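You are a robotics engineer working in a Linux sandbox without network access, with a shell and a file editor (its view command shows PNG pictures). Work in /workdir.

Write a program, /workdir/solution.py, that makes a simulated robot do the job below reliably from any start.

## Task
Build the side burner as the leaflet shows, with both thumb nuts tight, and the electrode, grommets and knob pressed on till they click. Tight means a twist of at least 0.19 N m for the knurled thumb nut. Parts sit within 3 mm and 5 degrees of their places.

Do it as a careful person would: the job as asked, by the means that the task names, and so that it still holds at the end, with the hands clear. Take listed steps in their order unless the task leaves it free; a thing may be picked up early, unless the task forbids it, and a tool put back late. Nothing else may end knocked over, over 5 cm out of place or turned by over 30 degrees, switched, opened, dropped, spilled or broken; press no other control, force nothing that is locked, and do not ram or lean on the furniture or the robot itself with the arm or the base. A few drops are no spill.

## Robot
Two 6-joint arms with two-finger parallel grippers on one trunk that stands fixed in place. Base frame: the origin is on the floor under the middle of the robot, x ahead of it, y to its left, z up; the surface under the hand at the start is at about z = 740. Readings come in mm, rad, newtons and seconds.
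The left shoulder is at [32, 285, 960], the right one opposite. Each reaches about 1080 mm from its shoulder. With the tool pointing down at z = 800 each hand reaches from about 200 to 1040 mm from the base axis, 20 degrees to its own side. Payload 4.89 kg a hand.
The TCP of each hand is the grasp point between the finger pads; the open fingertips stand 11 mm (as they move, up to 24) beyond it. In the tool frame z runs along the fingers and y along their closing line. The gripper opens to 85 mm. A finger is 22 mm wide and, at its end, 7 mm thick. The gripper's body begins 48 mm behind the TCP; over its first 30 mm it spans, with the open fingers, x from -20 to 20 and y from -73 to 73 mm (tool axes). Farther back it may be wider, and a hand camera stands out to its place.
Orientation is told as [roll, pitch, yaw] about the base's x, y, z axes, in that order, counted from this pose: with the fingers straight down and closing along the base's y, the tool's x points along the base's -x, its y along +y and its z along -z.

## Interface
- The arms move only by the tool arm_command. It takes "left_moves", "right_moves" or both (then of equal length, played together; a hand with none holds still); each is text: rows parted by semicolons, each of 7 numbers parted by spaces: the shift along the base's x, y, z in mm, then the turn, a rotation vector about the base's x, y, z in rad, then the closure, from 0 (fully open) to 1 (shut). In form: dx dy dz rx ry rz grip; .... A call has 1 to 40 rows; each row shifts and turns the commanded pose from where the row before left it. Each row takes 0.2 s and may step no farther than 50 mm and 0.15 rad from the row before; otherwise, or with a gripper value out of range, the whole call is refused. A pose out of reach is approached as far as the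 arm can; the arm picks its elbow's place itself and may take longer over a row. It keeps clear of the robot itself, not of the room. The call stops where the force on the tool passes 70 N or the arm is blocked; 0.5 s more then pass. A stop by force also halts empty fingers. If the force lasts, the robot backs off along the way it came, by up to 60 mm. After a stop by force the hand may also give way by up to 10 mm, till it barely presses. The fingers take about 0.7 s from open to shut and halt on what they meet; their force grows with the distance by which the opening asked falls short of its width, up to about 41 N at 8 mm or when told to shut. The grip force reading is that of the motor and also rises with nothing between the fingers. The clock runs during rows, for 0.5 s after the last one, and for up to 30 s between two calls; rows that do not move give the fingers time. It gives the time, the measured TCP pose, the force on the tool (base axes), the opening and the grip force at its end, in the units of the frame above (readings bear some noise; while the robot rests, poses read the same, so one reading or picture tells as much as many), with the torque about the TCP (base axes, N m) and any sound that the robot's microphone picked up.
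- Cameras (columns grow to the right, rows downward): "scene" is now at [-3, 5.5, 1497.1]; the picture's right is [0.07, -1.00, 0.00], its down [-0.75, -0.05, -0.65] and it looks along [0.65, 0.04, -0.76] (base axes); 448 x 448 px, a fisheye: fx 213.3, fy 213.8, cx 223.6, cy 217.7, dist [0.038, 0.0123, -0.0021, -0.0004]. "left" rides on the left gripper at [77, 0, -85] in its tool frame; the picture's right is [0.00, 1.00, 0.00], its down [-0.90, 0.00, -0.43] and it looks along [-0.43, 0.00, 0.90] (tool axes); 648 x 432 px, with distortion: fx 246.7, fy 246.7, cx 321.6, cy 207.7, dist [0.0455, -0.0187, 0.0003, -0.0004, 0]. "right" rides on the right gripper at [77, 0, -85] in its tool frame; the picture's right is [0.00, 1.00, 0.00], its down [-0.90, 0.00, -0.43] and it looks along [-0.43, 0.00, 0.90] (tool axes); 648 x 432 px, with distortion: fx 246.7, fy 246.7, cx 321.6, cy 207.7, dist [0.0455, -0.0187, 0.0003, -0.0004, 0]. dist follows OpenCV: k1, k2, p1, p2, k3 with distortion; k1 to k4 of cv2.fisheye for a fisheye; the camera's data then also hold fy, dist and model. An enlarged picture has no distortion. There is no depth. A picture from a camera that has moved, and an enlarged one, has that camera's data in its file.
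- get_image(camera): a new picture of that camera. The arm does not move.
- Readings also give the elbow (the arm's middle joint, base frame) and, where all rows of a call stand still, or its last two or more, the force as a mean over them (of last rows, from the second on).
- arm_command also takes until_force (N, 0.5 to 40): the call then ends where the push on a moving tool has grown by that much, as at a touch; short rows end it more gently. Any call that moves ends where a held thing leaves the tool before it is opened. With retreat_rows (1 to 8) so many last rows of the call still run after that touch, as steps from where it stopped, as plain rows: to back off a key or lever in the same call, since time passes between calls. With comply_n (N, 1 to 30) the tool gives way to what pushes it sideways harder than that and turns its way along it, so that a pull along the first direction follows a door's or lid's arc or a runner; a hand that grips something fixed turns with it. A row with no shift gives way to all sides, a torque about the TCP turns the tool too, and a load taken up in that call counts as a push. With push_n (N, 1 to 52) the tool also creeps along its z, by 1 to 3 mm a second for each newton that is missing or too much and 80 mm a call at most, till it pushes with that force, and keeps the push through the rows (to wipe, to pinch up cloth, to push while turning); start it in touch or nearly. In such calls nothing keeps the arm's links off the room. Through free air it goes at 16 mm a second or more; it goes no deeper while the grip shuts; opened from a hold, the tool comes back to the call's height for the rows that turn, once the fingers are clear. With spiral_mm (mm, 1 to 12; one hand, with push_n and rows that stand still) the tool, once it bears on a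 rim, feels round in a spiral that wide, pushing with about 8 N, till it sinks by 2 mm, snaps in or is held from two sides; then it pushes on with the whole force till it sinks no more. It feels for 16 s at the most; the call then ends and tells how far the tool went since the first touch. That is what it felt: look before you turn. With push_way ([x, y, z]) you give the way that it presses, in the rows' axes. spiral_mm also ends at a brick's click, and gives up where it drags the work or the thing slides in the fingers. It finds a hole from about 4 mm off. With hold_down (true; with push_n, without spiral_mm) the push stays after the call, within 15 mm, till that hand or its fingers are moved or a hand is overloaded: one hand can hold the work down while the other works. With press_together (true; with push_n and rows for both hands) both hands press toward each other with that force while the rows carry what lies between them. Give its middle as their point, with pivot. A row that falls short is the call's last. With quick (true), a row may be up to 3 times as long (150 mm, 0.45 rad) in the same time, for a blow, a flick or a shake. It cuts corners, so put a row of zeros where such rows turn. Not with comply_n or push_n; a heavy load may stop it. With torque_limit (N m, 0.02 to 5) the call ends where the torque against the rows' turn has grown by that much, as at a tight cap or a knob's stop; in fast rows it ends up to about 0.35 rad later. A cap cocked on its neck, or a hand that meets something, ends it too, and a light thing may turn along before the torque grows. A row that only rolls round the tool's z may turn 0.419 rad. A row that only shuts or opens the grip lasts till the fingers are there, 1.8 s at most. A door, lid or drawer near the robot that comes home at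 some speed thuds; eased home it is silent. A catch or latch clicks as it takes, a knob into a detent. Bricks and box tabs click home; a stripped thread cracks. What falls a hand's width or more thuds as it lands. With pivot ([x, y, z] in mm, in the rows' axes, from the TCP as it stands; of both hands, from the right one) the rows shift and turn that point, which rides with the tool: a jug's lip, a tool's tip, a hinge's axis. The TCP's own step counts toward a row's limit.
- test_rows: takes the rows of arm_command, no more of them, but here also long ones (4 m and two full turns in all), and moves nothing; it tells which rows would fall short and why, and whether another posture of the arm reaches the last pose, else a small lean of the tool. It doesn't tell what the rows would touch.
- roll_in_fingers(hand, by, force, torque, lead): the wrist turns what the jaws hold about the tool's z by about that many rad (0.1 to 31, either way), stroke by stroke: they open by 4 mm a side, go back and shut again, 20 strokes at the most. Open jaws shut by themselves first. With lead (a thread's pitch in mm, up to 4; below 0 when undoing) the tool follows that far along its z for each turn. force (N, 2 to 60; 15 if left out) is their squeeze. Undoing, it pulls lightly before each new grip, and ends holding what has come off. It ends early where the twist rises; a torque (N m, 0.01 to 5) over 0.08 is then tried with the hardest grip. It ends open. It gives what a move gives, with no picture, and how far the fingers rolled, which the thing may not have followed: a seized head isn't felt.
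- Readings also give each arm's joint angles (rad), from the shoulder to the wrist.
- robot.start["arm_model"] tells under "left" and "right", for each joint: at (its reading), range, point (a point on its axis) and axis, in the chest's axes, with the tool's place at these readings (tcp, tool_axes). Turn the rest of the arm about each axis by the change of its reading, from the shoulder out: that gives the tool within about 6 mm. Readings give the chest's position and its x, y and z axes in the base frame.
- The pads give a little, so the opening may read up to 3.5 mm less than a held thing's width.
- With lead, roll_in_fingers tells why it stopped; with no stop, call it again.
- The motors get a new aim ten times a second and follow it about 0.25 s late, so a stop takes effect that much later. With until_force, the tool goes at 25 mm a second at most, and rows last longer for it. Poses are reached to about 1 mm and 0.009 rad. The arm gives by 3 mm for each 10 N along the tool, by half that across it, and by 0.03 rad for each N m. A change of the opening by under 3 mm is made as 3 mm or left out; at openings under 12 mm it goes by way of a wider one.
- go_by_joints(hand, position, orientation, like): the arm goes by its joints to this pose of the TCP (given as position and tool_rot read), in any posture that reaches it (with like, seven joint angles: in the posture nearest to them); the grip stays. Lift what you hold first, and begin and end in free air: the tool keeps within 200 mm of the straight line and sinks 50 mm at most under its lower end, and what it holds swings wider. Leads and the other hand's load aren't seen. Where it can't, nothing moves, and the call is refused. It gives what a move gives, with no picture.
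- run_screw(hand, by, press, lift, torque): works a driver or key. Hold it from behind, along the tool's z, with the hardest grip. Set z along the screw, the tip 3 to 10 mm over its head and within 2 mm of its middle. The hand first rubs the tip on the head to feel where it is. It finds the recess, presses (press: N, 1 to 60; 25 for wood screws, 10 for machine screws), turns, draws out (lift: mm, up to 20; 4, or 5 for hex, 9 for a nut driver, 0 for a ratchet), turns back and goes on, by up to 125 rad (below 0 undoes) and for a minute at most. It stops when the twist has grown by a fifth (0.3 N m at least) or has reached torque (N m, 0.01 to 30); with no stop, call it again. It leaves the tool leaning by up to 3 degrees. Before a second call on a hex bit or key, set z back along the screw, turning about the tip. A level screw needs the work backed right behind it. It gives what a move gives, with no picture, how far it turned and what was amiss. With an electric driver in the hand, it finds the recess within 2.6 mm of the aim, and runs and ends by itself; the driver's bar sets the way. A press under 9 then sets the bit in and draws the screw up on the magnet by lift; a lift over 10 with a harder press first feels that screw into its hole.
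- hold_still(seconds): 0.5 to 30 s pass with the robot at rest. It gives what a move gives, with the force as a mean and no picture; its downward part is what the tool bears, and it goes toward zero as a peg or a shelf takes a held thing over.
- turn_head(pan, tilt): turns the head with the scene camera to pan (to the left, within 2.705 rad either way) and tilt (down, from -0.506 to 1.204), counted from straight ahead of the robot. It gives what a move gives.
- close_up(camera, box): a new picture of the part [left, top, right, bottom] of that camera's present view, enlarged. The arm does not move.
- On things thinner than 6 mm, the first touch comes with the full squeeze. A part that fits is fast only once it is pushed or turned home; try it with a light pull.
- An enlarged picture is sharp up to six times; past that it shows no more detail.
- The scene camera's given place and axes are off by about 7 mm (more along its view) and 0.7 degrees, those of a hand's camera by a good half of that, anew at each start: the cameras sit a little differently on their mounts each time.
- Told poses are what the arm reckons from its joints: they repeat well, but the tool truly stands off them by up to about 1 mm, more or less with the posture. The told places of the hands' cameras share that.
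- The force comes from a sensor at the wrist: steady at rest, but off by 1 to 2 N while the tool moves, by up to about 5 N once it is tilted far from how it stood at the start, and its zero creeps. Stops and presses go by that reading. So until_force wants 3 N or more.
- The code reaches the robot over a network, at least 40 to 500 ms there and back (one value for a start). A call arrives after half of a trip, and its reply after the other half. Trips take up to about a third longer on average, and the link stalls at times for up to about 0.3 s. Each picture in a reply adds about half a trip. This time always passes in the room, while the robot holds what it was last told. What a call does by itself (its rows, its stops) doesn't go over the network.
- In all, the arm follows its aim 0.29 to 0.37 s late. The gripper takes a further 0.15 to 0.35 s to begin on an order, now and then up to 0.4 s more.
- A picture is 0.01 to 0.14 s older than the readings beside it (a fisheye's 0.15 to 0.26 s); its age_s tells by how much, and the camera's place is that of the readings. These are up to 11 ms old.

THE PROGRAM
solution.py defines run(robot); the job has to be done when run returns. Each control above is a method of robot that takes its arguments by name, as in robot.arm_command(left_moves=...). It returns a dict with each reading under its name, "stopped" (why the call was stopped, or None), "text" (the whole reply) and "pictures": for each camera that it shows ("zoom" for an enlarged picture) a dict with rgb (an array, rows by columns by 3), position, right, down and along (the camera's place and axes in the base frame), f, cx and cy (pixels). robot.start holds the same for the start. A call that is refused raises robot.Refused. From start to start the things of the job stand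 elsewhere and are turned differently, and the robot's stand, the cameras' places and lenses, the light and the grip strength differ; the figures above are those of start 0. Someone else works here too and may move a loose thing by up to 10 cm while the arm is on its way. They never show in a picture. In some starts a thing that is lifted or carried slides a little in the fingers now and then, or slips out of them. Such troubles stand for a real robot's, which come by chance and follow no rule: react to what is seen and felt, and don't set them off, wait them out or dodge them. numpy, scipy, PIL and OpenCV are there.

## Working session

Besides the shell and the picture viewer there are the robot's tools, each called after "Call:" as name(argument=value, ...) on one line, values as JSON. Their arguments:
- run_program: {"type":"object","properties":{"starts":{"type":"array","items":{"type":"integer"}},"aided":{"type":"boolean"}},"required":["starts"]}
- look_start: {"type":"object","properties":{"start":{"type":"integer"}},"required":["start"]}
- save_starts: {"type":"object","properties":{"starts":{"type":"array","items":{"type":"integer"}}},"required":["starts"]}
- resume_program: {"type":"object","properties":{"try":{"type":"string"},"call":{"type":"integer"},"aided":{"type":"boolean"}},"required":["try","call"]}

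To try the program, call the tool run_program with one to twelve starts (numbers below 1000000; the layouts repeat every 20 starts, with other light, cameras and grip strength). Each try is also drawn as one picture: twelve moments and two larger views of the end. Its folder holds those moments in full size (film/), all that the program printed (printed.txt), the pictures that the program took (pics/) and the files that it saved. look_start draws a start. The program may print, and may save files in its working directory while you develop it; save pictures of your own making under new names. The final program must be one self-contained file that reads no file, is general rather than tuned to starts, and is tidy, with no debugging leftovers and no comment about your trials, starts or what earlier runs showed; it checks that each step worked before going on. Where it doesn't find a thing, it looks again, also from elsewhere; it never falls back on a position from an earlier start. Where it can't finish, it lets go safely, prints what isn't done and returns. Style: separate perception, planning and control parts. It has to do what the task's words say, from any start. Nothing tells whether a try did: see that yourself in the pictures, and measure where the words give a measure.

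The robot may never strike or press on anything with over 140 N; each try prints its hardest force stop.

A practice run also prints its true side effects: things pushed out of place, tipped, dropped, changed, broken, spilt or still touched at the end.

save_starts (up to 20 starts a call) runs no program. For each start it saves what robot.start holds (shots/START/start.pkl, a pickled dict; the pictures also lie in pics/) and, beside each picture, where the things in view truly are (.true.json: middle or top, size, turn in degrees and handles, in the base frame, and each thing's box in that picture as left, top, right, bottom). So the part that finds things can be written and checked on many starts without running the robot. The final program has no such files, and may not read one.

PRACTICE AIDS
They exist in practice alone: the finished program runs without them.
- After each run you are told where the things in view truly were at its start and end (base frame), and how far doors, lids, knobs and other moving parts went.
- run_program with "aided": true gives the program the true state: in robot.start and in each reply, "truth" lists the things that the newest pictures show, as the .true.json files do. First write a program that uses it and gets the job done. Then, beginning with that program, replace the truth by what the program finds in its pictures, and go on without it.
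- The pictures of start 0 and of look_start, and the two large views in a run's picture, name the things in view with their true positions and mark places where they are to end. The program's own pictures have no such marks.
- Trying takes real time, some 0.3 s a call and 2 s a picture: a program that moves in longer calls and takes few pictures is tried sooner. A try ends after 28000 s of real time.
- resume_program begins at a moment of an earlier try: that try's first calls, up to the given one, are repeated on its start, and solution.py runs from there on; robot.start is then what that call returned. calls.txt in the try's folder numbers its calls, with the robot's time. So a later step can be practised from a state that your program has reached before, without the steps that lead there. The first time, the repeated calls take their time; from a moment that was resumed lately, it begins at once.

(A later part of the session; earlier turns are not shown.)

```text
truly, at the end (base frame, mm): side burner pan middle [787.0, 50.0, 773.0], turned -86.0 degrees; brass flame ring middle [541.0, 134.0, 749.0], turned 22.0 degrees; burner cap middle [572.0, 381.0, 747.0], turned 136.0 degrees; pan support middle [782.0, 329.0, 767.0], turned -90.0 degrees; wind guard middle [850.0, -195.0, 767.0], turned -90.0 degrees; wind guard middle [856.0, -321.0, 767.0], turned -98.0 degrees; red grommet middle [632.0, -429.0, 749.0], turned 12.0 degrees; red grommet middle [782.0, -245.0, 749.0], turned -92.0 degrees; red grommet middle [512.0, -9.0, 749.0], turned 16.0 degrees; red grommet middle [987.0, -344.0, 749.0], turned 117.0 degrees; white electrode middle [777.0, -431.0, 746.0], turned 73.0 degrees; small black knob middle [960.0, -266.0, 753.0], turned 95.0 degrees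; knurled thumb nut middle [960.0, -202.0, 747.0], turned 168.0 degrees; knurled thumb nut middle [634.0, -255.0, 747.0], turned -28.0 degrees; leaflet middle [1072.0, 45.0, 873.0], turned -90.0 degrees; small parts board middle [709.0, -261.0, 753.0], turned -90.0 degrees
Traceback (most recent call last):
  File "solution.py", line 1986, in run
    left = builder.build()
  File "solution.py", line 1973, in build
    self.prepare()
    ~~~~~~~~~~~~^^
  File "solution.py", line 1761, in prepare
    pan, of_pan = self.calibrate(hand, pan)
                  ~~~~~~~~~~~~~~^^^^^^^^^^^
  File "solution.py", line 1748, in calibrate
    views = self.tour(hand, calibration_poses(hand.arm, pan))
  File "solution.py", line 1734, in tour
    views.append(hand.look())
                 ~~~~~~~~~^^
  File "solution.py", line 1676, in look
    view = View(picture, self.opening, self.mount, self.table_tint)
                         ^^^^^^^^^^^^
  File "solution.py", line 1573, in opening
    return float(self.reading("gripper_width"))
                 ~~~~~~~~~~~~^^^^^^^^^^^^^^^^^
  File "solution.py", line 1569, in reading
    return np.array(self.reply[f"{self.side}_{name}"], float)
                    ~~~~~~~~~~^^^^^^^^^^^^^^^^^^^^^^^
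KeyError: 'left_gripper_width'

start 108: the program crashed; ended at 8 s after 3 calls; force stops 0; side effects: none; picture: runs/018_start108/film.png
truly, at the start (base frame, mm): side burner pan middle [696.0, 98.0, 773.0], turned -90.0 degrees; burner base middle [476.0, 146.0, 751.0], turned -114.0 degrees; brass flame ring middle [517.0, 534.0, 749.0], turned -109.0 degrees; burner cap middle [588.0, 387.0, 747.0], turned -14.0 degrees; pan support middle [739.0, 380.0, 767.0], turned -104.0 degrees; wind guard middle [762.0, -142.0, 767.0], turned -93.0 degrees; wind guard middle [944.0, -335.0, 767.0], turned -3.0 degrees; red grommet middle [700.0, -323.0, 749.0], turned 75.0 degrees; red grommet middle [535.0, -40.0, 749.0], turned -26.0 degrees; red grommet middle [847.0, -325.0, 749.0], turned -149.0 degrees; red grommet middle [523.0, -305.0, 749.0], turned -63.0 degrees; white electrode middle [797.0, -219.0, 746.0], turned 180.0 degrees; small black knob middle [515.0, -214.0, 753.0], turned 157.0 degrees; knurled thumb nut middle [560.0, -358.0, 747.0], turned 2.0 degrees; knurled thumb nut middle [737.0, -256.0, 747.0], turned 130.0 degrees; small parts board middle [609.0, -211.0, 753.0], turned -90.0 degrees
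truly, at the end (base frame, mm): side burner pan middle [696.0, 98.0, 773.0], turned -90.0 degrees; burner base middle [476.0, 146.0, 751.0], turned -114.0 degrees; brass flame ring middle [517.0, 534.0, 749.0], turned -109.0 degrees; burner cap middle [588.0, 387.0, 747.0], turned -14.0 degrees; pan support middle [739.0, 380.0, 767.0], turned -104.0 degrees; wind guard middle [762.0, -142.0, 767.0], turned -93.0 degrees; wind guard middle [944.0, -335.0, 767.0], turned -3.0 degrees; red grommet middle [700.0, -323.0, 749.0], turned 75.0 degrees; red grommet middle [535.0, -40.0, 749.0], turned -26.0 degrees; red grommet middle [847.0, -325.0, 749.0], turned -149.0 degrees; red grommet middle [523.0, -305.0, 749.0], turned -63.0 degrees; white electrode middle [797.0, -219.0, 746.0], turned 180.0 degrees; small black knob middle [515.0, -214.0, 753.0], turned 157.0 degrees; knurled thumb nut middle [560.0, -358.0, 747.0], turned 2.0 degrees; knurled thumb nut middle [737.0, -256.0, 747.0], turned 130.0 degrees; leaflet middle [950.0, 86.0, 873.0], turned -89.0 degrees
Traceback (most recent call last):
  File "solution.py", line 1986, in run
    left = builder.build()
  File "solution.py", line 1973, in build
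    self.prepare()
    ~~~~~~~~~~~~^^
  File "solution.py", line 1761, in prepare
    pan, of_pan = self.calibrate(hand, pan)
                  ~~~~~~~~~~~~~~^^^^^^^^^^^
  File "solution.py", line 1748, in calibrate
    views = self.tour(hand, calibration_poses(hand.arm, pan))
  File "solution.py", line 1734, in tour
    views.append(hand.look())
                 ~~~~~~~~~^^
  File "solution.py", line 1676, in look
    view = View(picture, self.opening, self.mount, self.table_tint)
                         ^^^^^^^^^^^^
  File "solution.py", line 1573, in opening
    return float(self.reading("gripper_width"))
                 ~~~~~~~~~~~~^^^^^^^^^^^^^^^^^
  File "solution.py", line 1569, in reading
    return np.array(self.reply[f"{self.side}_{name}"], float)
                    ~~~~~~~~~~^^^^^^^^^^^^^^^^^^^^^^^
KeyError: 'left_gripper_width'

start 109: the program crashed; ended at 9 s after 3 calls; force stops 0; side effects: none; picture: runs/018_start109/film.png
truly, at the start (base frame, mm): side burner pan middle [570.0, -13.0, 773.0], turned -2.0 degrees; burner base middle [676.0, 228.0, 751.0], turned 0.0 degrees; brass flame ring middle [522.0, 297.0, 749.0], turned -128.0 degrees; burner cap middle [445.0, 190.0, 747.0], turned -122.0 degrees; pan support middle [738.0, 381.0, 767.0], turned -77.0 degrees; wind guard middle [749.0, -293.0, 767.0], turned -85.0 degrees; wind guard middle [749.0, -449.0, 767.0], turned -11.0 degrees; red grommet middle [501.0, -396.0, 749.0], turned 43.0 degrees; red grommet middle [405.0, -203.0, 749.0], turned 13.0 degrees; red grommet middle [838.0, -362.0, 749.0], turned 65.0 degrees; red grommet middle [509.0, -300.0, 749.0], turned 17.0 degrees; white electrode middle [726.0, -197.0, 746.0], turned -169.0 degrees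; small black knob middle [587.0, -193.0, 753.0], turned -179.0 degrees; knurled thumb nut middle [653.0, -214.0, 752.0], turned 13.0 degrees; knurled thumb nut middle [603.0, -517.0, 747.0], turned 38.0 degrees; small parts board middle [609.0, -361.0, 753.0], turned -90.0 degrees
truly, at the end (base frame, mm): side burner pan middle [570.0, -13.0, 773.0], turned -2.0 degrees; burner base middle [676.0, 228.0, 751.0], turned 0.0 degrees; brass flame ring middle [522.0, 297.0, 749.0], turned -128.0 degrees; burner cap middle [445.0, 190.0, 747.0], turned -122.0 degrees; pan support middle [738.0, 381.0, 767.0], turned -77.0 degrees; wind guard middle [749.0, -293.0, 767.0], turned -85.0 degrees; wind guard middle [749.0, -449.0, 767.0], turned -11.0 degrees; red grommet middle [501.0, -396.0, 749.0], turned 43.0 degrees; red grommet middle [405.0, -203.0, 749.0], turned 13.0 degrees; red grommet middle [838.0, -362.0, 749.0], turned 65.0 degrees; red grommet middle [509.0, -300.0, 749.0], turned 17.0 degrees; white electrode middle [726.0, -197.0, 746.0], turned -169.0 degrees; small black knob middle [587.0, -193.0, 753.0], turned -179.0 degrees; knurled thumb nut middle [653.0, -214.0, 752.0], turned 13.0 degrees; knurled thumb nut middle [603.0, -517.0, 747.0], turned 38.0 degrees; small parts board middle [609.0, -361.0, 753.0], turned -90.0 degrees
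Traceback (most recent call last):
  File "solution.py", line 1986, in run
    left = builder.build()
  File "solution.py", line 1973, in build
    self.prepare()
    ~~~~~~~~~~~~^^
  File "solution.py", line 1761, in prepare
    pan, of_pan = self.calibrate(hand, pan)
                  ~~~~~~~~~~~~~~^^^^^^^^^^^
  File "solution.py", line 1748, in calibrate
    views = self.tour(hand, calibration_poses(hand.arm, pan))
  File "solution.py", line 1734, in tour
    views.append(hand.look())
                 ~~~~~~~~~^^
  File "solution.py", line 1676, in look
    view = View(picture, self.opening, self.mount, self.table_tint)
                         ^^^^^^^^^^^^
  File "solution.py", line 1573, in opening
    return float(self.reading("gripper_width"))
                 ~~~~~~~~~~~~^^^^^^^^^^^^^^^^^
  File "solution.py", line 1569, in reading
    return np.array(self.reply[f"{self.side}_{name}"], float)
                    ~~~~~~~~~~^^^^^^^^^^^^^^^^^^^^^^^
KeyError: 'left_gripper_width'

start 111: the program crashed; ended at 8 s after 3 calls; force stops 0; side effects: none; picture: runs/018_start111/film.png
truly, at the start (base frame, mm): side burner pan middle [690.0, 38.0, 773.0], turned -91.0 degrees; burner base middle [572.0, 271.0, 751.0], turned -48.0 degrees; brass flame ring middle [566.0, 404.0, 749.0], turned -71.0 degrees; burner cap middle [716.0, 522.0, 747.0], turned 141.0 degrees; pan support middle [747.0, 361.0, 767.0], turned 178.0 degrees; wind guard middle [467.0, 130.0, 767.0], turned 179.0 degrees; wind guard middle [920.0, -314.0, 767.0], turned 1.0 degrees; red grommet middle [478.0, -312.0, 749.0], turned 125.0 degrees; red grommet middle [805.0, -296.0, 749.0], turned 93.0 degrees; red grommet middle [847.0, -223.0, 749.0], turned 139.0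 degrees; red grommet middle [482.0, -379.0, 749.0], turned 94.0 degrees; white electrode middle [682.0, -452.0, 746.0], turned 154.0 degrees; small black knob middle [539.0, -274.0, 761.0], turned -178.0 degrees; knurled thumb nut middle [773.0, -338.0, 747.0], turned -27.0 degrees; knurled thumb nut middle [538.0, -139.0, 747.0], turned 28.0 degrees; small parts board middle [609.0, -261.0, 753.0], turned -90.0 degrees
truly, at the end (base frame, mm): side burner pan middle [690.0, 38.0, 773.0], turned -91.0 degrees; burner base middle [572.0, 271.0, 751.0], turned -48.0 degrees; brass flame ring middle [566.0, 404.0, 749.0], turned -71.0 degrees; pan support middle [747.0, 361.0, 767.0], turned 178.0 degrees; wind guard middle [467.0, 130.0, 767.0], turned 179.0 degrees; wind guard middle [920.0, -314.0, 767.0], turned 1.0 degrees; red grommet middle [478.0, -312.0, 749.0], turned 125.0 degrees; red grommet middle [805.0, -296.0, 749.0], turned 93.0 degrees; red grommet middle [847.0, -223.0, 749.0], turned 139.0 degrees; red grommet middle [482.0, -379.0, 749.0], turned 94.0 degrees; white electrode middle [682.0, -452.0, 746.0], turned 154.0 degrees; small black knob middle [539.0, -274.0, 761.0], turned -178.0 degrees; knurled thumb nut middle [773.0, -338.0, 747.0], turned -27.0 degrees; knurled thumb nut middle [538.0, -139.0, 747.0], turned 28.0 degrees; leaflet middle [943.0, 59.0, 873.0], turned -89.0 degrees; small parts board middle [609.0, -261.0, 753.0], turned -90.0 degrees
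Traceback (most recent call last):
  File "solution.py", line 1986, in run
    left = builder.build()
  File "solution.py", line 1973, in build
    self.prepare()
    ~~~~~~~~~~~~^^
  File "solution.py", line 1761, in prepare
    pan, of_pan = self.calibrate(hand, pan)
                  ~~~~~~~~~~~~~~^^^^^^^^^^^
  File "solution.py", line 1748, in calibrate
    views = self.tour(hand, calibration_poses(hand.arm, pan))
  File "solution.py", line 1734, in tour
    views.append(hand.look())
                 ~~~~~~~~~^^
  File "solution.py", line 1676, in look
    view = View(picture, self.opening, self.mount, self.table_tint)
                         ^^^^^^^^^^^^
  File "solution.py", line 1573, in opening
    return float(self.reading("gripper_width"))
                 ~~~~~~~~~~~~^^^^^^^^^^^^^^^^^
  File "solution.py", line 1569, in reading
    return np.array(self.reply[f"{self.side}_{name}"], float)
                    ~~~~~~~~~~^^^^^^^^^^^^^^^^^^^^^^^
KeyError: 'left_gripper_width'

start 113: the program crashed; ended at 9 s after 3 calls; force stops 0; side effects: none; picture: runs/018_start113/film.png
truly, at the start (base frame, mm): side burner pan middle [642.0, -108.0, 773.0], turned -2.0 degrees; burner base middle [476.0, 118.0, 751.0], turned -24.0 degrees; brass flame ring middle [574.0, 275.0, 749.0], turned 17.0 degrees; burner cap middle [868.0, 331.0, 747.0], turned -145.0 degrees; pan support middle [723.0, 134.0, 767.0], turned -100.0 degrees; wind guard middle [811.0, -332.0, 767.0], turned -86.0 degrees; wind guard middle [870.0, -501.0, 767.0], turned -163.0 degrees; red grommet middle [719.0, -270.0, 749.0], turned 86.0 degrees; red grommet middle [480.0, -328.0, 749.0], turned 178.0 degrees; red grommet middle [620.0, -618.0, 749.0], turned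 97.0 degrees; red grommet middle [573.0, -384.0, 749.0], turned 1.0 degrees; white electrode middle [778.0, -612.0, 746.0], turned 71.0 degrees; small black knob middle [595.0, -549.0, 761.0], turned 159.0 degrees; knurled thumb nut middle [656.0, -522.0, 761.0], turned 108.0 degrees; knurled thumb nut middle [725.0, -333.0, 752.0], turned 159.0 degrees; small parts board middle [659.0, -411.0, 753.0], turned -90.0 degrees
truly, at the end (base frame, mm): side burner pan middle [642.0, -108.0, 773.0], turned -2.0 degrees; burner base middle [476.0, 118.0, 751.0], turned -24.0 degrees; brass flame ring middle [574.0, 275.0, 749.0], turned 17.0 degrees; pan support middle [723.0, 134.0, 767.0], turned -100.0 degrees; wind guard middle [811.0, -332.0, 767.0], turned -86.0 degrees; wind guard middle [870.0, -501.0, 767.0], turned -163.0 degrees; red grommet middle [719.0, -270.0, 749.0], turned 86.0 degrees; red grommet middle [480.0, -328.0, 749.0], turned 178.0 degrees; red grommet middle [620.0, -618.0, 749.0], turned 97.0 degrees; red grommet middle [573.0, -384.0, 749.0], turned 1.0 degrees; white electrode middle [778.0, -612.0, 746.0], turned 71.0 degrees; small black knob middle [595.0, -549.0, 761.0], turned 159.0 degrees; knurled thumb nut middle [656.0, -522.0, 761.0], turned 108.0 degrees; knurled thumb nut middle [725.0, -333.0, 752.0], turned 159.0 degrees; small parts board middle [659.0, -411.0, 753.0], turned -90.0 degrees; leaflet middle [966.0, -37.0, 873.0], turned -78.0 degrees
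Traceback (most recent call last):
  File "solution.py", line 1986, in run
    left = builder.build()
  File "solution.py", line 1973, in build
    self.prepare()
    ~~~~~~~~~~~~^^
  File "solution.py", line 1761, in prepare
    pan, of_pan = self.calibrate(hand, pan)
                  ~~~~~~~~~~~~~~^^^^^^^^^^^
  File "solution.py", line 1748, in calibrate
    views = self.tour(hand, calibration_poses(hand.arm, pan))
  File "solution.py", line 1734, in tour
    views.append(hand.look())
                 ~~~~~~~~~^^
  File "solution.py", line 1676, in look
    view = View(picture, self.opening, self.mount, self.table_tint)
                         ^^^^^^^^^^^^
  File "solution.py", line 1573, in opening
    return float(self.reading("gripper_width"))
                 ~~~~~~~~~~~~^^^^^^^^^^^^^^^^^
  File "solution.py", line 1569, in reading
    return np.array(self.reply[f"{self.side}_{name}"], float)
                    ~~~~~~~~~~^^^^^^^^^^^^^^^^^^^^^^^
KeyError: 'left_gripper_width'

start 116: the program crashed; ended at 8 s after 3 calls; force stops 0; side effects: none; picture: runs/018_start116/film.png
truly, at the start (base frame, mm): side burner pan middle [653.0, 100.0, 773.0], turned 174.0 degrees; burner base middle [554.0, 355.0, 751.0], turned -111.0 degrees; brass flame ring middle [412.0, 332.0, 749.0], turned -150.0 degrees; burner cap middle [647.0, 558.0, 747.0], turned 93.0 degrees; pan support middle [755.0, 388.0, 767.0], turned -97.0 degrees; wind guard middle [892.0, -200.0, 767.0], turned 85.0 degrees; wind guard middle [829.0, -342.0, 767.0], turned 5.0 degrees; red grommet middle [788.0, -84.0, 749.0], turned 65.0 degrees; red grommet middle [716.0, -390.0, 749.0], turned -41.0 degrees; red grommet middle [454.0, -200.0, 749.0], turned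 -46.0 degrees; red grommet middle [495.0, -249.0, 749.0], turned -97.0 degrees; white electrode middle [459.0, 4.0, 746.0], turned 11.0 degrees; small black knob middle [562.0, -394.0, 753.0], turned -150.0 degrees; knurled thumb nut middle [520.0, -159.0, 747.0], turned -81.0 degrees; knurled thumb nut middle [687.0, -252.0, 747.0], turned -92.0 degrees; small parts board middle [609.0, -211.0, 753.0], turned -90.0 degrees
truly, at the end (base frame, mm): side burner pan middle [653.0, 100.0, 773.0], turned 174.0 degrees; burner base middle [554.0, 355.0, 751.0], turned -111.0 degrees; brass flame ring middle [412.0, 332.0, 749.0], turned -150.0 degrees; pan support middle [755.0, 388.0, 767.0], turned -97.0 degrees; wind guard middle [892.0, -200.0, 767.0], turned 85.0 degrees; wind guard middle [829.0, -342.0, 767.0], turned 5.0 degrees; red grommet middle [788.0, -84.0, 749.0], turned 65.0 degrees; red grommet middle [716.0, -390.0, 749.0], turned -41.0 degrees; red grommet middle [454.0, -200.0, 749.0], turned -46.0 degrees; red grommet middle [495.0, -249.0, 749.0], turned -97.0 degrees; white electrode middle [459.0, 4.0, 746.0], turned 11.0 degrees; small black knob middle [562.0, -394.0, 753.0], turned -150.0 degrees; knurled thumb nut middle [520.0, -159.0, 747.0], turned -81.0 degrees; knurled thumb nut middle [687.0, -252.0, 747.0], turned -92.0 degrees; gas valve middle [616.0, -714.0, 793.0], turned -94.0 degrees; leaflet middle [964.0, 132.0, 873.0], turned -89.0 degrees
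Traceback (most recent call last):
  File "solution.py", line 1986, in run
    left = builder.build()
  File "solution.py", line 1973, in build
    self.prepare()
    ~~~~~~~~~~~~^^
  File "solution.py", line 1761, in prepare
    pan, of_pan = self.calibrate(hand, pan)
                  ~~~~~~~~~~~~~~^^^^^^^^^^^
  File "solution.py", line 1748, in calibrate
    views = self.tour(hand, calibration_poses(hand.arm, pan))
  File "solution.py", line 1734, in tour
    views.append(hand.look())
                 ~~~~~~~~~^^
  File "solution.py", line 1676, in look
    view = View(picture, self.opening, self.mount, self.table_tint)
                         ^^^^^^^^^^^^
  File "solution.py", line 1573, in opening
    return float(self.reading("gripper_width"))
                 ~~~~~~~~~~~~^^^^^^^^^^^^^^^^^
  File "solution.py", line 1569, in reading
    return np.array(self.reply[f"{self.side}_{name}"], float)
                    ~~~~~~~~~~^^^^^^^^^^^^^^^^^^^^^^^
KeyError: 'left_gripper_width'

start 117: the program crashed; ended at 7 s after 3 calls; force stops 0; side effects: none; picture: runs/018_start117/film.png
truly, at the start (base frame, mm): side burner pan middle [653.0, -96.0, 773.0], turned -92.0 degrees; burner base middle [415.0, 91.0, 751.0], turned 150.0 degrees; brass flame ring middle [435.0, 331.0, 749.0], turned 131.0 degrees; burner cap middle [740.0, 306.0, 747.0], turned 143.0 degrees; pan support middle [714.0, 141.0, 767.0], turned -90.0 degrees; wind guard middle [710.0, -309.0, 767.0], turned 1.0 degrees; wind guard middle [776.0, -487.0, 767.0], turned 138.0 degrees; red grommet middle [410.0, -350.0, 749.0], turned -152.0 degrees; red grommet middle [464.0, -261.0, 749.0], turned -92.0 degrees; red grommet middle [486.0, -178.0, 749.0], turned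 -24.0 degrees; red grommet middle [462.0, -336.0, 749.0], turned 37.0 degrees; white electrode middle [387.0, -462.0, 746.0], turned 96.0 degrees; small black knob middle [555.0, -451.0, 767.0], turned -76.0 degrees; knurled thumb nut middle [620.0, -273.0, 752.0], turned -7.0 degrees; knurled thumb nut middle [500.0, -425.0, 747.0], turned 59.0 degrees; small parts board middle [569.0, -410.0, 753.0], turned -94.0 degrees
truly, at the end (base frame, mm): side burner pan middle [653.0, -96.0, 773.0], turned -92.0 degrees; burner base middle [415.0, 91.0, 751.0], turned 150.0 degrees; brass flame ring middle [435.0, 331.0, 749.0], turned 131.0 degrees; pan support middle [714.0, 141.0, 767.0], turned -90.0 degrees; wind guard middle [710.0, -309.0, 767.0], turned 1.0 degrees; wind guard middle [776.0, -487.0, 767.0], turned 138.0 degrees; red grommet middle [410.0, -350.0, 749.0], turned -152.0 degrees; red grommet middle [464.0, -261.0, 749.0], turned -92.0 degrees; red grommet middle [486.0, -178.0, 749.0], turned -24.0 degrees; red grommet middle [462.0, -336.0, 749.0], turned 37.0 degrees; white electrode middle [387.0, -462.0, 746.0], turned 96.0 degrees; small black knob middle [555.0, -451.0, 767.0], turned -76.0 degrees; knurled thumb nut middle [620.0, -273.0, 752.0], turned -7.0 degrees; knurled thumb nut middle [500.0, -425.0, 747.0], turned 59.0 degrees; leaflet middle [905.0, -142.0, 873.0], turned -91.0 degrees; small parts board middle [569.0, -410.0, 753.0], turned -94.0 degrees
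Traceback (most recent call last):
  File "solution.py", line 1986, in run
    left = builder.build()
  File "solution.py", line 1973, in build
    self.prepare()
    ~~~~~~~~~~~~^^
  File "solution.py", line 1761, in prepare
    pan, of_pan = self.calibrate(hand, pan)
                  ~~~~~~~~~~~~~~^^^^^^^^^^^
  File "solution.py", line 1748, in calibrate
    views = self.tour(hand, calibration_poses(hand.arm, pan))
  File "solution.py", line 1734, in tour
    views.append(hand.look())
                 ~~~~~~~~~^^
  File "solution.py", line 1676, in look
    view = View(picture, self.opening, self.mount, self.table_tint)
                         ^^^^^^^^^^^^
  File "solution.py", line 1573, in opening
    return float(self.reading("gripper_width"))
                 ~~~~~~~~~~~~^^^^^^^^^^^^^^^^^
  File "solution.py", line 1569, in reading
    return np.array(self.reply[f"{self.side}_{name}"], float)
                    ~~~~~~~~~~^^^^^^^^^^^^^^^^^^^^^^^
KeyError: 'left_gripper_width'

start 118: the program crashed; ended at 9 s after 3 calls; force stops 0; side effects: none; picture: runs/018_start118/film.png
truly, at the start (base frame, mm): side burner pan middle [677.0, -46.0, 773.0], turned -179.0 degrees; burner base middle [537.0, 249.0, 751.0], turned 174.0 degrees; brass flame ring middle [479.0, 132.0, 749.0], turned -21.0 degrees; burner cap middle [554.0, 351.0, 747.0], turned 145.0 degrees; pan support middle [763.0, 231.0, 767.0], turned 88.0 degrees; wind guard middle [750.0, -295.0, 767.0], turned -90.0 degrees; wind guard middle [750.0, -435.0, 767.0], turned -90.0 degrees; red grommet middle [462.0, -214.0, 749.0], turned 170.0 degrees; red grommet middle [518.0, -542.0, 749.0], turned 104.0 degrees; red grommet middle [523.0, -418.0, 749.0], turned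 -94.0 degrees; red grommet middle [873.0, -340.0, 749.0], turned 105.0 degrees; white electrode middle [811.0, -217.0, 746.0], turned 161.0 degrees; small black knob middle [600.0, -312.0, 767.0], turned -4.0 degrees; knurled thumb nut middle [565.0, -549.0, 747.0], turned 77.0 degrees; knurled thumb nut middle [831.0, -480.0, 747.0], turned -140.0 degrees; small parts board middle [605.0, -352.0, 753.0], turned -98.0 degrees
truly, at the end (base frame, mm): side burner pan middle [677.0, -46.0, 773.0], turned -179.0 degrees; burner base middle [537.0, 249.0, 751.0], turned 174.0 degrees; brass flame ring middle [479.0, 132.0, 749.0], turned -21.0 degrees; pan support middle [763.0, 231.0, 767.0], turned 88.0 degrees; wind guard middle [750.0, -295.0, 767.0], turned -90.0 degrees; wind guard middle [750.0, -435.0, 767.0], turned -90.0 degrees; red grommet middle [462.0, -214.0, 749.0], turned 170.0 degrees; red grommet middle [518.0, -542.0, 749.0], turned 104.0 degrees; red grommet middle [523.0, -418.0, 749.0], turned -94.0 degrees; red grommet middle [873.0, -340.0, 749.0], turned 105.0 degrees; white electrode middle [811.0, -217.0, 746.0], turned 161.0 degrees; small black knob middle [600.0, -312.0, 767.0], turned -4.0 degrees; knurled thumb nut middle [565.0, -549.0, 747.0], turned 77.0 degrees; knurled thumb nut middle [831.0, -480.0, 747.0], turned -140.0 degrees; leaflet middle [963.0, -84.0, 873.0], turned -92.0 degrees; small parts board middle [605.0, -352.0, 753.0], turned -98.0 degrees
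Traceback (most recent call last):
  File "solution.py", line 1986, in run
    left = builder.build()
  File "solution.py", line 1973, in build
    self.prepare()
    ~~~~~~~~~~~~^^
  File "solution.py", line 1761, in prepare
    pan, of_pan = self.calibrate(hand, pan)
                  ~~~~~~~~~~~~~~^^^^^^^^^^^
  File "solution.py", line 1748, in calibrate
    views = self.tour(hand, calibration_poses(hand.arm, pan))
  File "solution.py", line 1734, in tour
    views.append(hand.look())
                 ~~~~~~~~~^^
  File "solution.py", line 1676, in look
    view = View(picture, self.opening, self.mount, self.table_tint)
                         ^^^^^^^^^^^^
  File "solution.py", line 1573, in opening
    return float(self.reading("gripper_width"))
                 ~~~~~~~~~~~~^^^^^^^^^^^^^^^^^
  File "solution.py", line 1569, in reading
    return np.array(self.reply[f"{self.side}_{name}"], float)
                    ~~~~~~~~~~^^^^^^^^^^^^^^^^^^^^^^^
KeyError: 'left_gripper_width'

start 119: the program crashed; ended at 8 s after 3 calls; force stops 0; side effects: none; picture: runs/018_start119/film.png
truly, at the start (base frame, mm): side burner pan middle [785.0, 47.0, 773.0], turned -87.0 degrees; burner base middle [577.0, 179.0, 751.0], turned -104.0 degrees; brass flame ring middle [699.0, 503.0, 749.0], turned -98.0 degrees; burner cap middle [883.0, 488.0, 747.0], turned -6.0 degrees; pan support middle [819.0, 299.0, 767.0], turned 85.0 degrees; wind guard middle [909.0, -197.0, 767.0], turned -175.0 degrees; wind guard middle [853.0, -459.0, 767.0], turned -92.0 degrees; red grommet middle [594.0, -192.0, 749.0], turned 115.0 degrees; red grommet middle [546.0, -132.0, 749.0], turned -52.0 degrees; red grommet middle [782.0, -212.0, 749.0], turned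 83.0 degrees; red grommet middle [849.0, -295.0, 749.0], turned 10.0 degrees; white electrode middle [801.0, -361.0, 746.0], turned 58.0 degrees; small black knob middle [680.0, -408.0, 753.0], turned 80.0 degrees; knurled thumb nut middle [601.0, -13.0, 747.0], turned -79.0 degrees; knurled thumb nut middle [599.0, -77.0, 747.0], turned -94.0 degrees; small parts board middle [709.0, -261.0, 753.0], turned -90.0 degrees
truly, at the end (base frame, mm): side burner pan middle [785.0, 47.0, 773.0], turned -87.0 degrees; burner base middle [577.0, 179.0, 751.0], turned -104.0 degrees; pan support middle [819.0, 299.0, 767.0], turned 85.0 degrees; wind guard middle [909.0, -197.0, 767.0], turned -175.0 degrees; wind guard middle [853.0, -459.0, 767.0], turned -92.0 degrees; red grommet middle [594.0, -192.0, 749.0], turned 115.0 degrees; red grommet middle [546.0, -132.0, 749.0], turned -52.0 degrees; red grommet middle [782.0, -212.0, 749.0], turned 83.0 degrees; red grommet middle [849.0, -295.0, 749.0], turned 10.0 degrees; white electrode middle [801.0, -361.0, 746.0], turned 58.0 degrees; small black knob middle [680.0, -408.0, 753.0], turned 80.0 degrees; knurled thumb nut middle [601.0, -13.0, 747.0], turned -79.0 degrees; knurled thumb nut middle [599.0, -77.0, 747.0], turned -94.0 degrees; leaflet middle [1048.0, 103.0, 873.0], turned -89.0 degrees; small parts board middle [709.0, -261.0, 753.0], turned -90.0 degrees; gas valve middle [716.0, -764.0, 793.0], turned -94.0 degrees
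Traceback (most recent call last):
  File "solution.py", line 1986, in run
    left = builder.build()
  File "solution.py", line 1973, in build
    self.prepare()
    ~~~~~~~~~~~~^^
  File "solution.py", line 1761, in prepare
    pan, of_pan = self.calibrate(hand, pan)
                  ~~~~~~~~~~~~~~^^^^^^^^^^^
  File "solution.py", line 1748, in calibrate
    views = self.tour(hand, calibration_poses(hand.arm, pan))
  File "solution.py", line 1734, in tour
    views.append(hand.look())
                 ~~~~~~~~~^^
  File "solution.py", line 1676, in look
    view = View(picture, self.opening, self.mount, self.table_tint)
                         ^^^^^^^^^^^^
  File "solution.py", line 1573, in opening
    return float(self.reading("gripper_width"))
                 ~~~~~~~~~~~~^^^^^^^^^^^^^^^^^
  File "solution.py", line 1569, in reading
    return np.array(self.reply[f"{self.side}_{name}"], float)
                    ~~~~~~~~~~^^^^^^^^^^^^^^^^^^^^^^^
KeyError: 'left_gripper_width'
```

```bash
cd /workdir/dev; wc -l src/*.py; cat src/70_hand.py
```

```text
  118 src/00_base.py
  211 src/10_shapes.py
  128 src/15_kinds.py
  297 src/20_view.py
  375 src/30_find.py
   84 src/50_arm.py
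  323 src/60_plan.py
  144 src/70_hand.py
  309 src/80_job.py
 1989 total


# ======================================================================================
# Control
# ======================================================================================

TOUCH = 5.0   # the force that counts as a touch


class Trouble(Exception):
    """Something didn't go as planned; the step is tried anew."""


class Hand:
    """One arm with its gripper and camera. Its pose is kept in the frame of its camera's told places."""

    def __init__(self, robot, side):
        start = robot.start
        self.robot, self.side, self.reply = robot, side, start
        self.arm = Arm(start["arm_model"][side], Pose(start["chest position"], np.array(start["chest axes"]).T))
        self.lens, self.mount, self.table_tint = start["pictures"][side], Pose(), None
        self.first_view = View(self.lens, self.opening, self.mount, None)
        self.pose, self.asked_opening = self.first_view.tool, FULL_OPENING
        self.offset = self.pose.p - self.reading("position")
        self.parking, self.parked = Pose((400, self.arm.side * 540, 1020), tool_axes(0)), False
        self.kind = self.hold = None   # of the part in the fingers; hold is the tool's pose in that part's frame
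        self.snapped = False           # whether the last sound of a push fit was that of its going home
        self.failed_at = []            # poses that the planner is to shun

    # ---- Readings

    def reading(self, name):
        return np.array(self.reply[f"{self.side}_{name}"], float)

    @property
    def opening(self):
        return float(self.reading("gripper_width"))

    @property
    def measured(self):
        axes = Rotation.from_euler("xyz", self.reading("tool_rot")).as_matrix() @ TOOL_DOWN
        return Pose(self.reading("position") + self.offset, axes)

    @property
    def held(self):
        return Thing(self.kind, self.measured @ self.hold.inverse())

    @property
    def blocks(self):
        load = load_blocks(self.kind, self.hold) if self.kind else []
        return hand_blocks(*sorted((self.opening, self.asked_opening), reverse=True)) + load

    def grips(self):
        """Whether something keeps the fingers from closing as far as they were asked to."""
        return self.opening > self.asked_opening + 1.2

    # ---- Orders

    def order(self, control, **arguments):
        try:
            self.reply = getattr(self.robot, control)(**arguments)
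        except self.robot.Refused as refusal:
            self.pose = self.measured
            raise Trouble(f"the robot refused an order: {refusal}") from refusal
        for sound in re.findall(r"snap|pop", "".join(re.findall(r"heard:.*", self.reply["text"]))):
            self.snapped = sound == "snap"

    def follow(self, poses, **options):
        """Moves through the poses, one row each. Tells why it stopped, or None."""
        closure = min(1.0, max(0.0, 1 - self.asked_opening / FULL_OPENING))
        self.parked = False
        for first in range(0, len(poses), 40):
            rows = []
            for pose in poses[first:first + 40]:
                step = (*(pose.p - self.pose.p), *turn_of(pose.R @ self.pose.R.T), closure)
                rows.append(" ".join(f"{x:.5f}" for x in step))
                self.pose = pose
            self.order("arm_command", **{f"{self.side}_moves": ";".join(rows)}, **options)
            short = "out of reach" in self.reply["text"]
            if short or self.reply["stopped"] or "push_n" in options:
                self.pose = self.measured
            if short:
                self.failed_at.append(poses[-1])
                raise Trouble(f"the {self.side} hand fell short of a pose")
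            if self.reply["stopped"]:
                return self.reply["stopped"]
        return None

    def go(self, *targets, speed=200.0):
        """A move through free air."""
        poses = [pose for start, end in zip((self.pose, *targets), targets)
                 for pose in self.arm.path(start, end, speed * 0.2)]
        stop = self.follow(poses)
        if stop:
            raise Trouble(f"the {self.side} hand was stopped ({stop})")

    def feel(self, near, end, speed=8.0):
        """Goes by way of near to end, the last stretch at speed, till it touches something. Tells whether it did."""
        poses = self.arm.path(self.pose, near, 5.0, 0.05) + self.arm.path(near, end, speed * 0.2, 0.05)
        return self.follow(poses, until_force=TOUCH) is not None

    def push(self, force, **options):
        """Pushes straight down with this force, which stays till the next order."""
        self.follow([self.pose] * 5, push_n=force, push_way=[0.0, 0.0, -1.0], **options)

    def screw(self, pitch, torque):
        """Turns what the fingers hold for some strokes. Tells whether it has come tight."""
        self.order("roll_in_fingers", hand=self.side, by=31.0, lead=pitch, torque=torque)
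        self.pose, self.asked_opening = self.measured, self.opening
        return "rose to the torque" in self.reply["text"]

    def set_opening(self, opening):
        self.asked_opening = opening
        self.follow([self.pose])

    def let_go(self, opening):
        """Opens the fingers and draws them back."""
        self.kind = self.hold = None
        self.set_opening(opening)
        self.go(self.pose.shifted(run_up(self.pose)), speed=100)

    # ---- Pictures

    def camera_at(self, tool, opening):
        return Camera(self.lens, tool, opening, self.mount)

    def look(self, points=None, border=4.0):
        """A picture; with points, an enlarged one of them."""
        if points is None:
            self.order("get_image", camera=self.side)
        else:
            camera = self.camera_at(self.pose, self.opening)
            pixels = camera.project(points)
            pad = border / float(camera.pixel_size(np.mean(points, 0)))
            low, high = pixels.min(0) - pad, pixels.max(0) + pad
            half = camera.size / 2 * np.clip(((high - low) / camera.size).max(), 1 / 6, 1)
            middle = np.clip((low + high) / 2, half, camera.size - half)
            self.order("close_up", camera=self.side, box=[int(round(x)) for x in (*(middle - half), *(middle + half))])
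        picture = self.reply["pictures"][self.side if points is None else "zoom"]
        view = View(picture, self.opening, self.mount, self.table_tint)
        dbg_view(self, picture)  #D
        self.pose = view.tool
        self.offset = self.pose.p - self.reading("position")
        return view
```

```bash
cd /workdir/dev; cat src/80_job.py
```

```text
# ======================================================================================
# The job
# ======================================================================================

ATTEMPTS = 12                                 # for each part
PRESSES = (12.0, 18.0, 23.0, 28.0, 34.0)      # a push fit gets these forces in turn, till it clicks
NUT_TORQUE = 0.3                              # N m
SEATED = 2.5                                  # the widest gap that may be felt under a part in its seat


class Builder:
    """Does the leaflet's steps in their order, with one hand at a time while the other one is parked."""

    def __init__(self, robot):
        self.hands = [Hand(robot, side) for side in ("left", "right")]
        self.scene = None
        self.surveys = 0
        self.in_doubt = False   # whether things may lie elsewhere than the scene says

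    # ---- Moving about

    def park(self, hand):
        if not hand.parked:
            route = self.scene and Room(self.scene.around()).route(hand.arm, hand.pose, hand.parking, hand.blocks)
            hand.go(*(route or [hand.pose.shifted(UP * max(0, 950 - hand.pose.p[2])), hand.parking]))
            hand.parked = True

    def call_on(self, hand):
        """Leaves the table to this hand."""
        for other in self.hands:
            if other is not hand:
                self.park(other)

    def travel(self, hand, target):
        self.call_on(hand)
        route = Room(self.scene.around()).route(hand.arm, hand.pose, target, hand.blocks)
        if route is None:
            hand.failed_at.append(target)
            raise Trouble(f"the {hand.side} hand has no way to its next place")
        hand.go(*route)

    # ---- Looking about

    def tour(self, hand, poses):
        """Pictures from poses high over the table."""
        self.call_on(hand)
        hand.asked_opening, views = FULL_OPENING, []
        for pose in filter(None, map(hand.arm.within_reach, poses)):
            route = Room(self.scene.around()).route(hand.arm, hand.pose, pose, hand.blocks) if self.scene else [pose]
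            if route:
                hand.go(*route)
                views.append(hand.look())
        return views

    def find_pan(self, views):
        """The bare pan's rough pose from these views, or else from new ones."""
        more = (view for hand in self.hands for view in self.tour(hand, survey_poses(hand.arm)))
        pan = next(filter(None, map(spot_pan, itertools.chain(views, more))), None)
        if pan is None:
            raise Trouble("the pan isn't to be seen")
        return pan

    def calibrate(self, hand, pan):
        """Finds how the hand's camera sits on its mount. Gives the pan's pose and the views."""
        for _ in range(3):
            views = self.tour(hand, calibration_poses(hand.arm, pan))
            mount, fitted, fits = calibrate(views, pan)
            dbg('calibrated', hand.side, mount.p, turn_of(mount.R), fitted.p, fitted.yaw, np.array(fits) * 10)  #D
            if len(fits) > 4 and min(fits) > 0.15:
                hand.mount = mount
                return fitted, views
            pan = self.find_pan(views[::-1])
        raise Trouble(f"the {hand.side} camera doesn't show the pan well")

    def prepare(self):
        """Calibrates the cameras on the pan and finds all things."""
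        pan, close, wide = self.find_pan([hand.first_view for hand in self.hands]), [], []
        for hand in self.hands:
            pan, of_pan = self.calibrate(hand, pan)
            of_table = self.tour(hand, survey_poses(hand.arm))
            hand.table_tint = table_tint_in(of_table)
            for view in of_pan + of_table:
                view.table_tint = hand.table_tint
            close, wide = close + of_pan, wide + of_table
        self.scene = Scene(pan)
        self.scene.others.append(find_leaflet(wide, pan))
        take_stock(self.scene, close + wide)
        dbg_scene(self.scene)  #D

    def survey(self):
        """Looks over the table anew, for the things that aren't where they were."""
        views = []
        for hand in sorted(self.hands, key=lambda hand: hand.parked):
            views += self.tour(hand, survey_poses(hand.arm, self.surveys))
        self.surveys, self.in_doubt = self.surveys + 1, False
        take_stock(self.scene, views)
        dbg_scene(self.scene)  #D

    def study(self, hand, thing):
        """Looks closely at a loose part and brings its pose up to date."""
        others, views = self.scene.around(thing), []
        hand.asked_opening = FULL_OPENING
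        for pose in viewpoints(hand, thing, others, 2):
            self.travel(hand, pose)
            views.append(hand.look(thing.skin, 12))
        found = examine(thing, views, others) if views else None
        dbg_thing('studied', hand, thing, found)  #D
        if found is None:
            self.scene.others.remove(thing)
            self.scene.mistaken.append(thing)
            self.in_doubt = True
            raise Trouble(f"the {thing.kind.name} isn't where it was seen")
        thing.pose = found.pose

    # ---- Handling

    def choose(self, seat):
        """The next transfer that brings a part nearer to the seat."""
        scene = self.scene
        if self.in_doubt or not scene.loose(seat.kind):
            self.survey()
        for thing in sorted(scene.loose(seat.kind), key=lambda thing: norm(thing.middle - scene.pan.pose(seat.pose.p))):
            hand = min(self.hands, key=lambda hand: norm(thing.middle - hand.arm.hub) + 100 * hand.parked)
            self.study(hand, thing)
            transfer = plan_step(self.hands, thing, seat, scene)
            if transfer and transfer.hand is not hand:
                self.study(transfer.hand, thing)
                transfer = plan_step(self.hands, thing, seat, scene)
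            if transfer:
                return transfer
        self.in_doubt = True
        raise Trouble(f"no {seat.kind.name} is to be seen within reach")

    def take(self, transfer):
        """Grips the part and lifts it."""
        hand, thing = transfer.hand, transfer.thing
        back = run_up(thing.pose @ transfer.hold)
        hand.asked_opening = transfer.opening
        self.travel(hand, (thing.pose @ transfer.hold).shifted(back))
        shift = confirm(thing, hand.look(thing.skin), self.scene.around(thing))
        if shift is None:
            hand.failed_at.append(hand.pose)
            raise Trouble(f"the {thing.kind.name} has moved")
        thing.pose = thing.pose.shifted(shift)
        grasp = thing.pose @ transfer.hold
        if hand.feel(grasp.shifted(0.5 * back), grasp, 20.0):
            hand.failed_at.append(grasp)
            raise Trouble(f"the fingers met something on their way to the {thing.kind.name}")
        hand.set_opening(max(0.0, transfer.width - thing.kind.squeeze))
        dbg_hand('gripped', hand, grasp)  #D
        if not hand.grips() or hand.opening > transfer.width + 4:
            hand.failed_at.append(grasp)
            raise Trouble(f"the fingers didn't get the {thing.kind.name}")
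        self.scene.others.remove(thing)
        hand.kind, hand.hold = thing.kind, transfer.hold
        hand.go(hand.pose.shifted(UP * LIFT), speed=100)

    def check_hold(self, hand):
        """Looks at how the part sits in the fingers."""
        if hand.grips():
            view = hand.look(hand.held.skin, 8)
            seen = held_pose(hand.held, view, self.scene.around())
            dbg_thing('held', hand, hand.held, seen and Thing(hand.kind, seen))  #D
            if seen:
                hand.hold = seen.inverse() @ view.tool
        if not hand.grips():
            raise Trouble(f"the {hand.kind.name} has left the fingers")

    def aim(self, hand, goal, target):
        """Carries the part over its target and looks at both. Gives the tool's pose at which the part is there."""
        scene = self.scene
        self.travel(hand, (target @ hand.hold).shifted(UP * goal.rise))
        self.check_hold(hand)
        if goal.seat:
            views = hand.look(), hand.look(target(hand.kind.shape.skin), 35)
            pan = track_pan(scene, *views, [hand.held, *scene.others])
            if pan is None:
                self.in_doubt = True
                raise Trouble("the pan isn't where it was")
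            target = pan @ scene.pan.pose.inverse() @ target
            scene.pan.pose = pan
        if goal.turns == 24:
            held = hand.held.pose
            target = Pose(target.p, turn(swing(held.axis, target.axis)) @ held.R)
        return target @ hand.hold

    def insert(self, hand, seat, home):
        """Lowers the held part into its seat, and fixes it there. Tells whether that worked."""
        def gap():
            return hand.measured.p[2] - home.p[2]

        home = dbg_disturb(home)  #D
        hand.snapped = False
        touched = hand.feel(home.shifted(UP * (seat.depth + 3)), home.shifted(UP * -5))
        dbg_hand('touched', hand, home)  #D
        if not touched or not hand.grips() or gap() > seat.depth + 4:
            return False
        if gap() > seat.free_gap:
            hand.push(10.0, spiral_mm=3.5)
            dbg_hand('spiral', hand, home)  #D
            hand.push(2.0)
            dbg_hand('eased', hand, home)  #D
            if gap() > seat.free_gap:
                return False
        if seat.fixing == "press":
            for force in PRESSES:
                if not hand.snapped:
                    hand.push(force)
                    dbg_hand(f'pressed {force}', hand, home)  #D
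            hand.push(2.0)
            dbg_hand('eased', hand, home)  #D
            return hand.snapped
        if seat.fixing == "screw":
            hand.kind = None
            tight = any(hand.screw(STUD_PITCH, NUT_TORQUE) for _ in range(5))
            dbg_hand('screwed', hand, home)  #D
            return tight and gap() < SEATED
        return True

    def put(self, transfer):
        """Brings the held part into its seat."""
        hand, goal, scene = transfer.hand, transfer.goal, self.scene
        seat = goal.seat
        in_pan = scene.pan.pose.inverse() @ transfer.target
        for _ in range(3):
            home = self.aim(hand, goal, scene.pan.pose @ in_pan)
            fixed = self.insert(hand, seat, home)
            if fixed or not hand.kind:
                break
            hand.go(hand.pose.shifted(UP * goal.rise), speed=60)
        else:
            hand.failed_at.append(home)
            raise Trouble(f"the {seat.kind.name} doesn't go in")
        hand.let_go(max(transfer.opening, hand.opening))
        part = Thing(seat.kind, scene.pan.pose @ in_pan)
        seen = sits(part, hand.look(part.skin, 10), scene.around())
        dbg_thing('built', hand, part, part)  #D
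        if not fixed or not seen or (seat.fixing == "press" and not hand.snapped):
            scene.others.append(part)
            raise Trouble(f"the {seat.kind.name} doesn't sit as it should")
        scene.filled.append(seat)

    def set_down(self, hand, home):
        """Lowers the held part till it rests, which it should with the tool at home, and lets go of it."""
        hand.feel(home.shifted(UP * 3), home.shifted(UP * -8))
        dbg_hand('set down', hand, home)  #D
        part = hand.held
        hand.let_go(hand.opening + 12)
        self.scene.others.append(part)

    def recover(self, transfer):
        """Frees the hand after a trouble: a part that it holds goes back to where it came from."""
        hand = transfer.hand
        if hand.kind and hand.grips():
            try:
                self.set_down(hand, self.aim(hand, Goal(transfer.thing.pose, 1, TABLE_Z, 25.0), transfer.thing.pose))
                return
            except Trouble:
                if hand.kind and hand.grips():
                    hand.feel(hand.pose.shifted(UP * -100), hand.pose.shifted(UP * -110))
        self.in_doubt |= hand.kind is not None
        if hand.kind or hand.pose.p[2] < (transfer.thing.pose @ transfer.hold).p[2] + LIFT:
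            hand.let_go(min(FULL_OPENING, max(transfer.opening, hand.opening + 5)))

    def fill(self, seat):
        """Gets a part into the seat. Tells whether that worked."""
        for hand in self.hands:
            hand.failed_at.clear()
        for _ in range(ATTEMPTS):
            transfer = None
            try:
                dbg_checkpoint(self)  #D
                transfer = self.choose(seat)
                dbg_transfer(transfer)  #D
                self.take(transfer)
                if transfer.goal.seat:
                    self.put(transfer)
                    return True
                self.set_down(transfer.hand, self.aim(transfer.hand, transfer.goal, transfer.target))
            except Trouble as trouble:
                print(f"Trying anew, as {trouble}.")
                dbg('TROUBLE', trouble)  #D
                if transfer:
                    self.recover(transfer)
        return False

    def build(self):
        """Gives the seats that are left without their part."""
        seats = [seat for step in STEPS for seat in step]
        try:
            self.prepare()
            for step in STEPS:
                if not all([seat in self.scene.filled or self.fill(seat) for seat in step]):
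                    break
            for hand in self.hands:
                self.park(hand)
        except Trouble as trouble:
            print(f"Giving up, as {trouble}.")
        return [seat for seat in seats if not self.scene or seat not in self.scene.filled]


def run(robot):
    builder = Builder(robot)  #F
    builder = dbg_builder(robot)  #D
    left = builder.build()
    print("Not done: " + ", ".join(seat.kind.name for seat in left) if left else "The burner is built.")
    dbg_end()  #D
```

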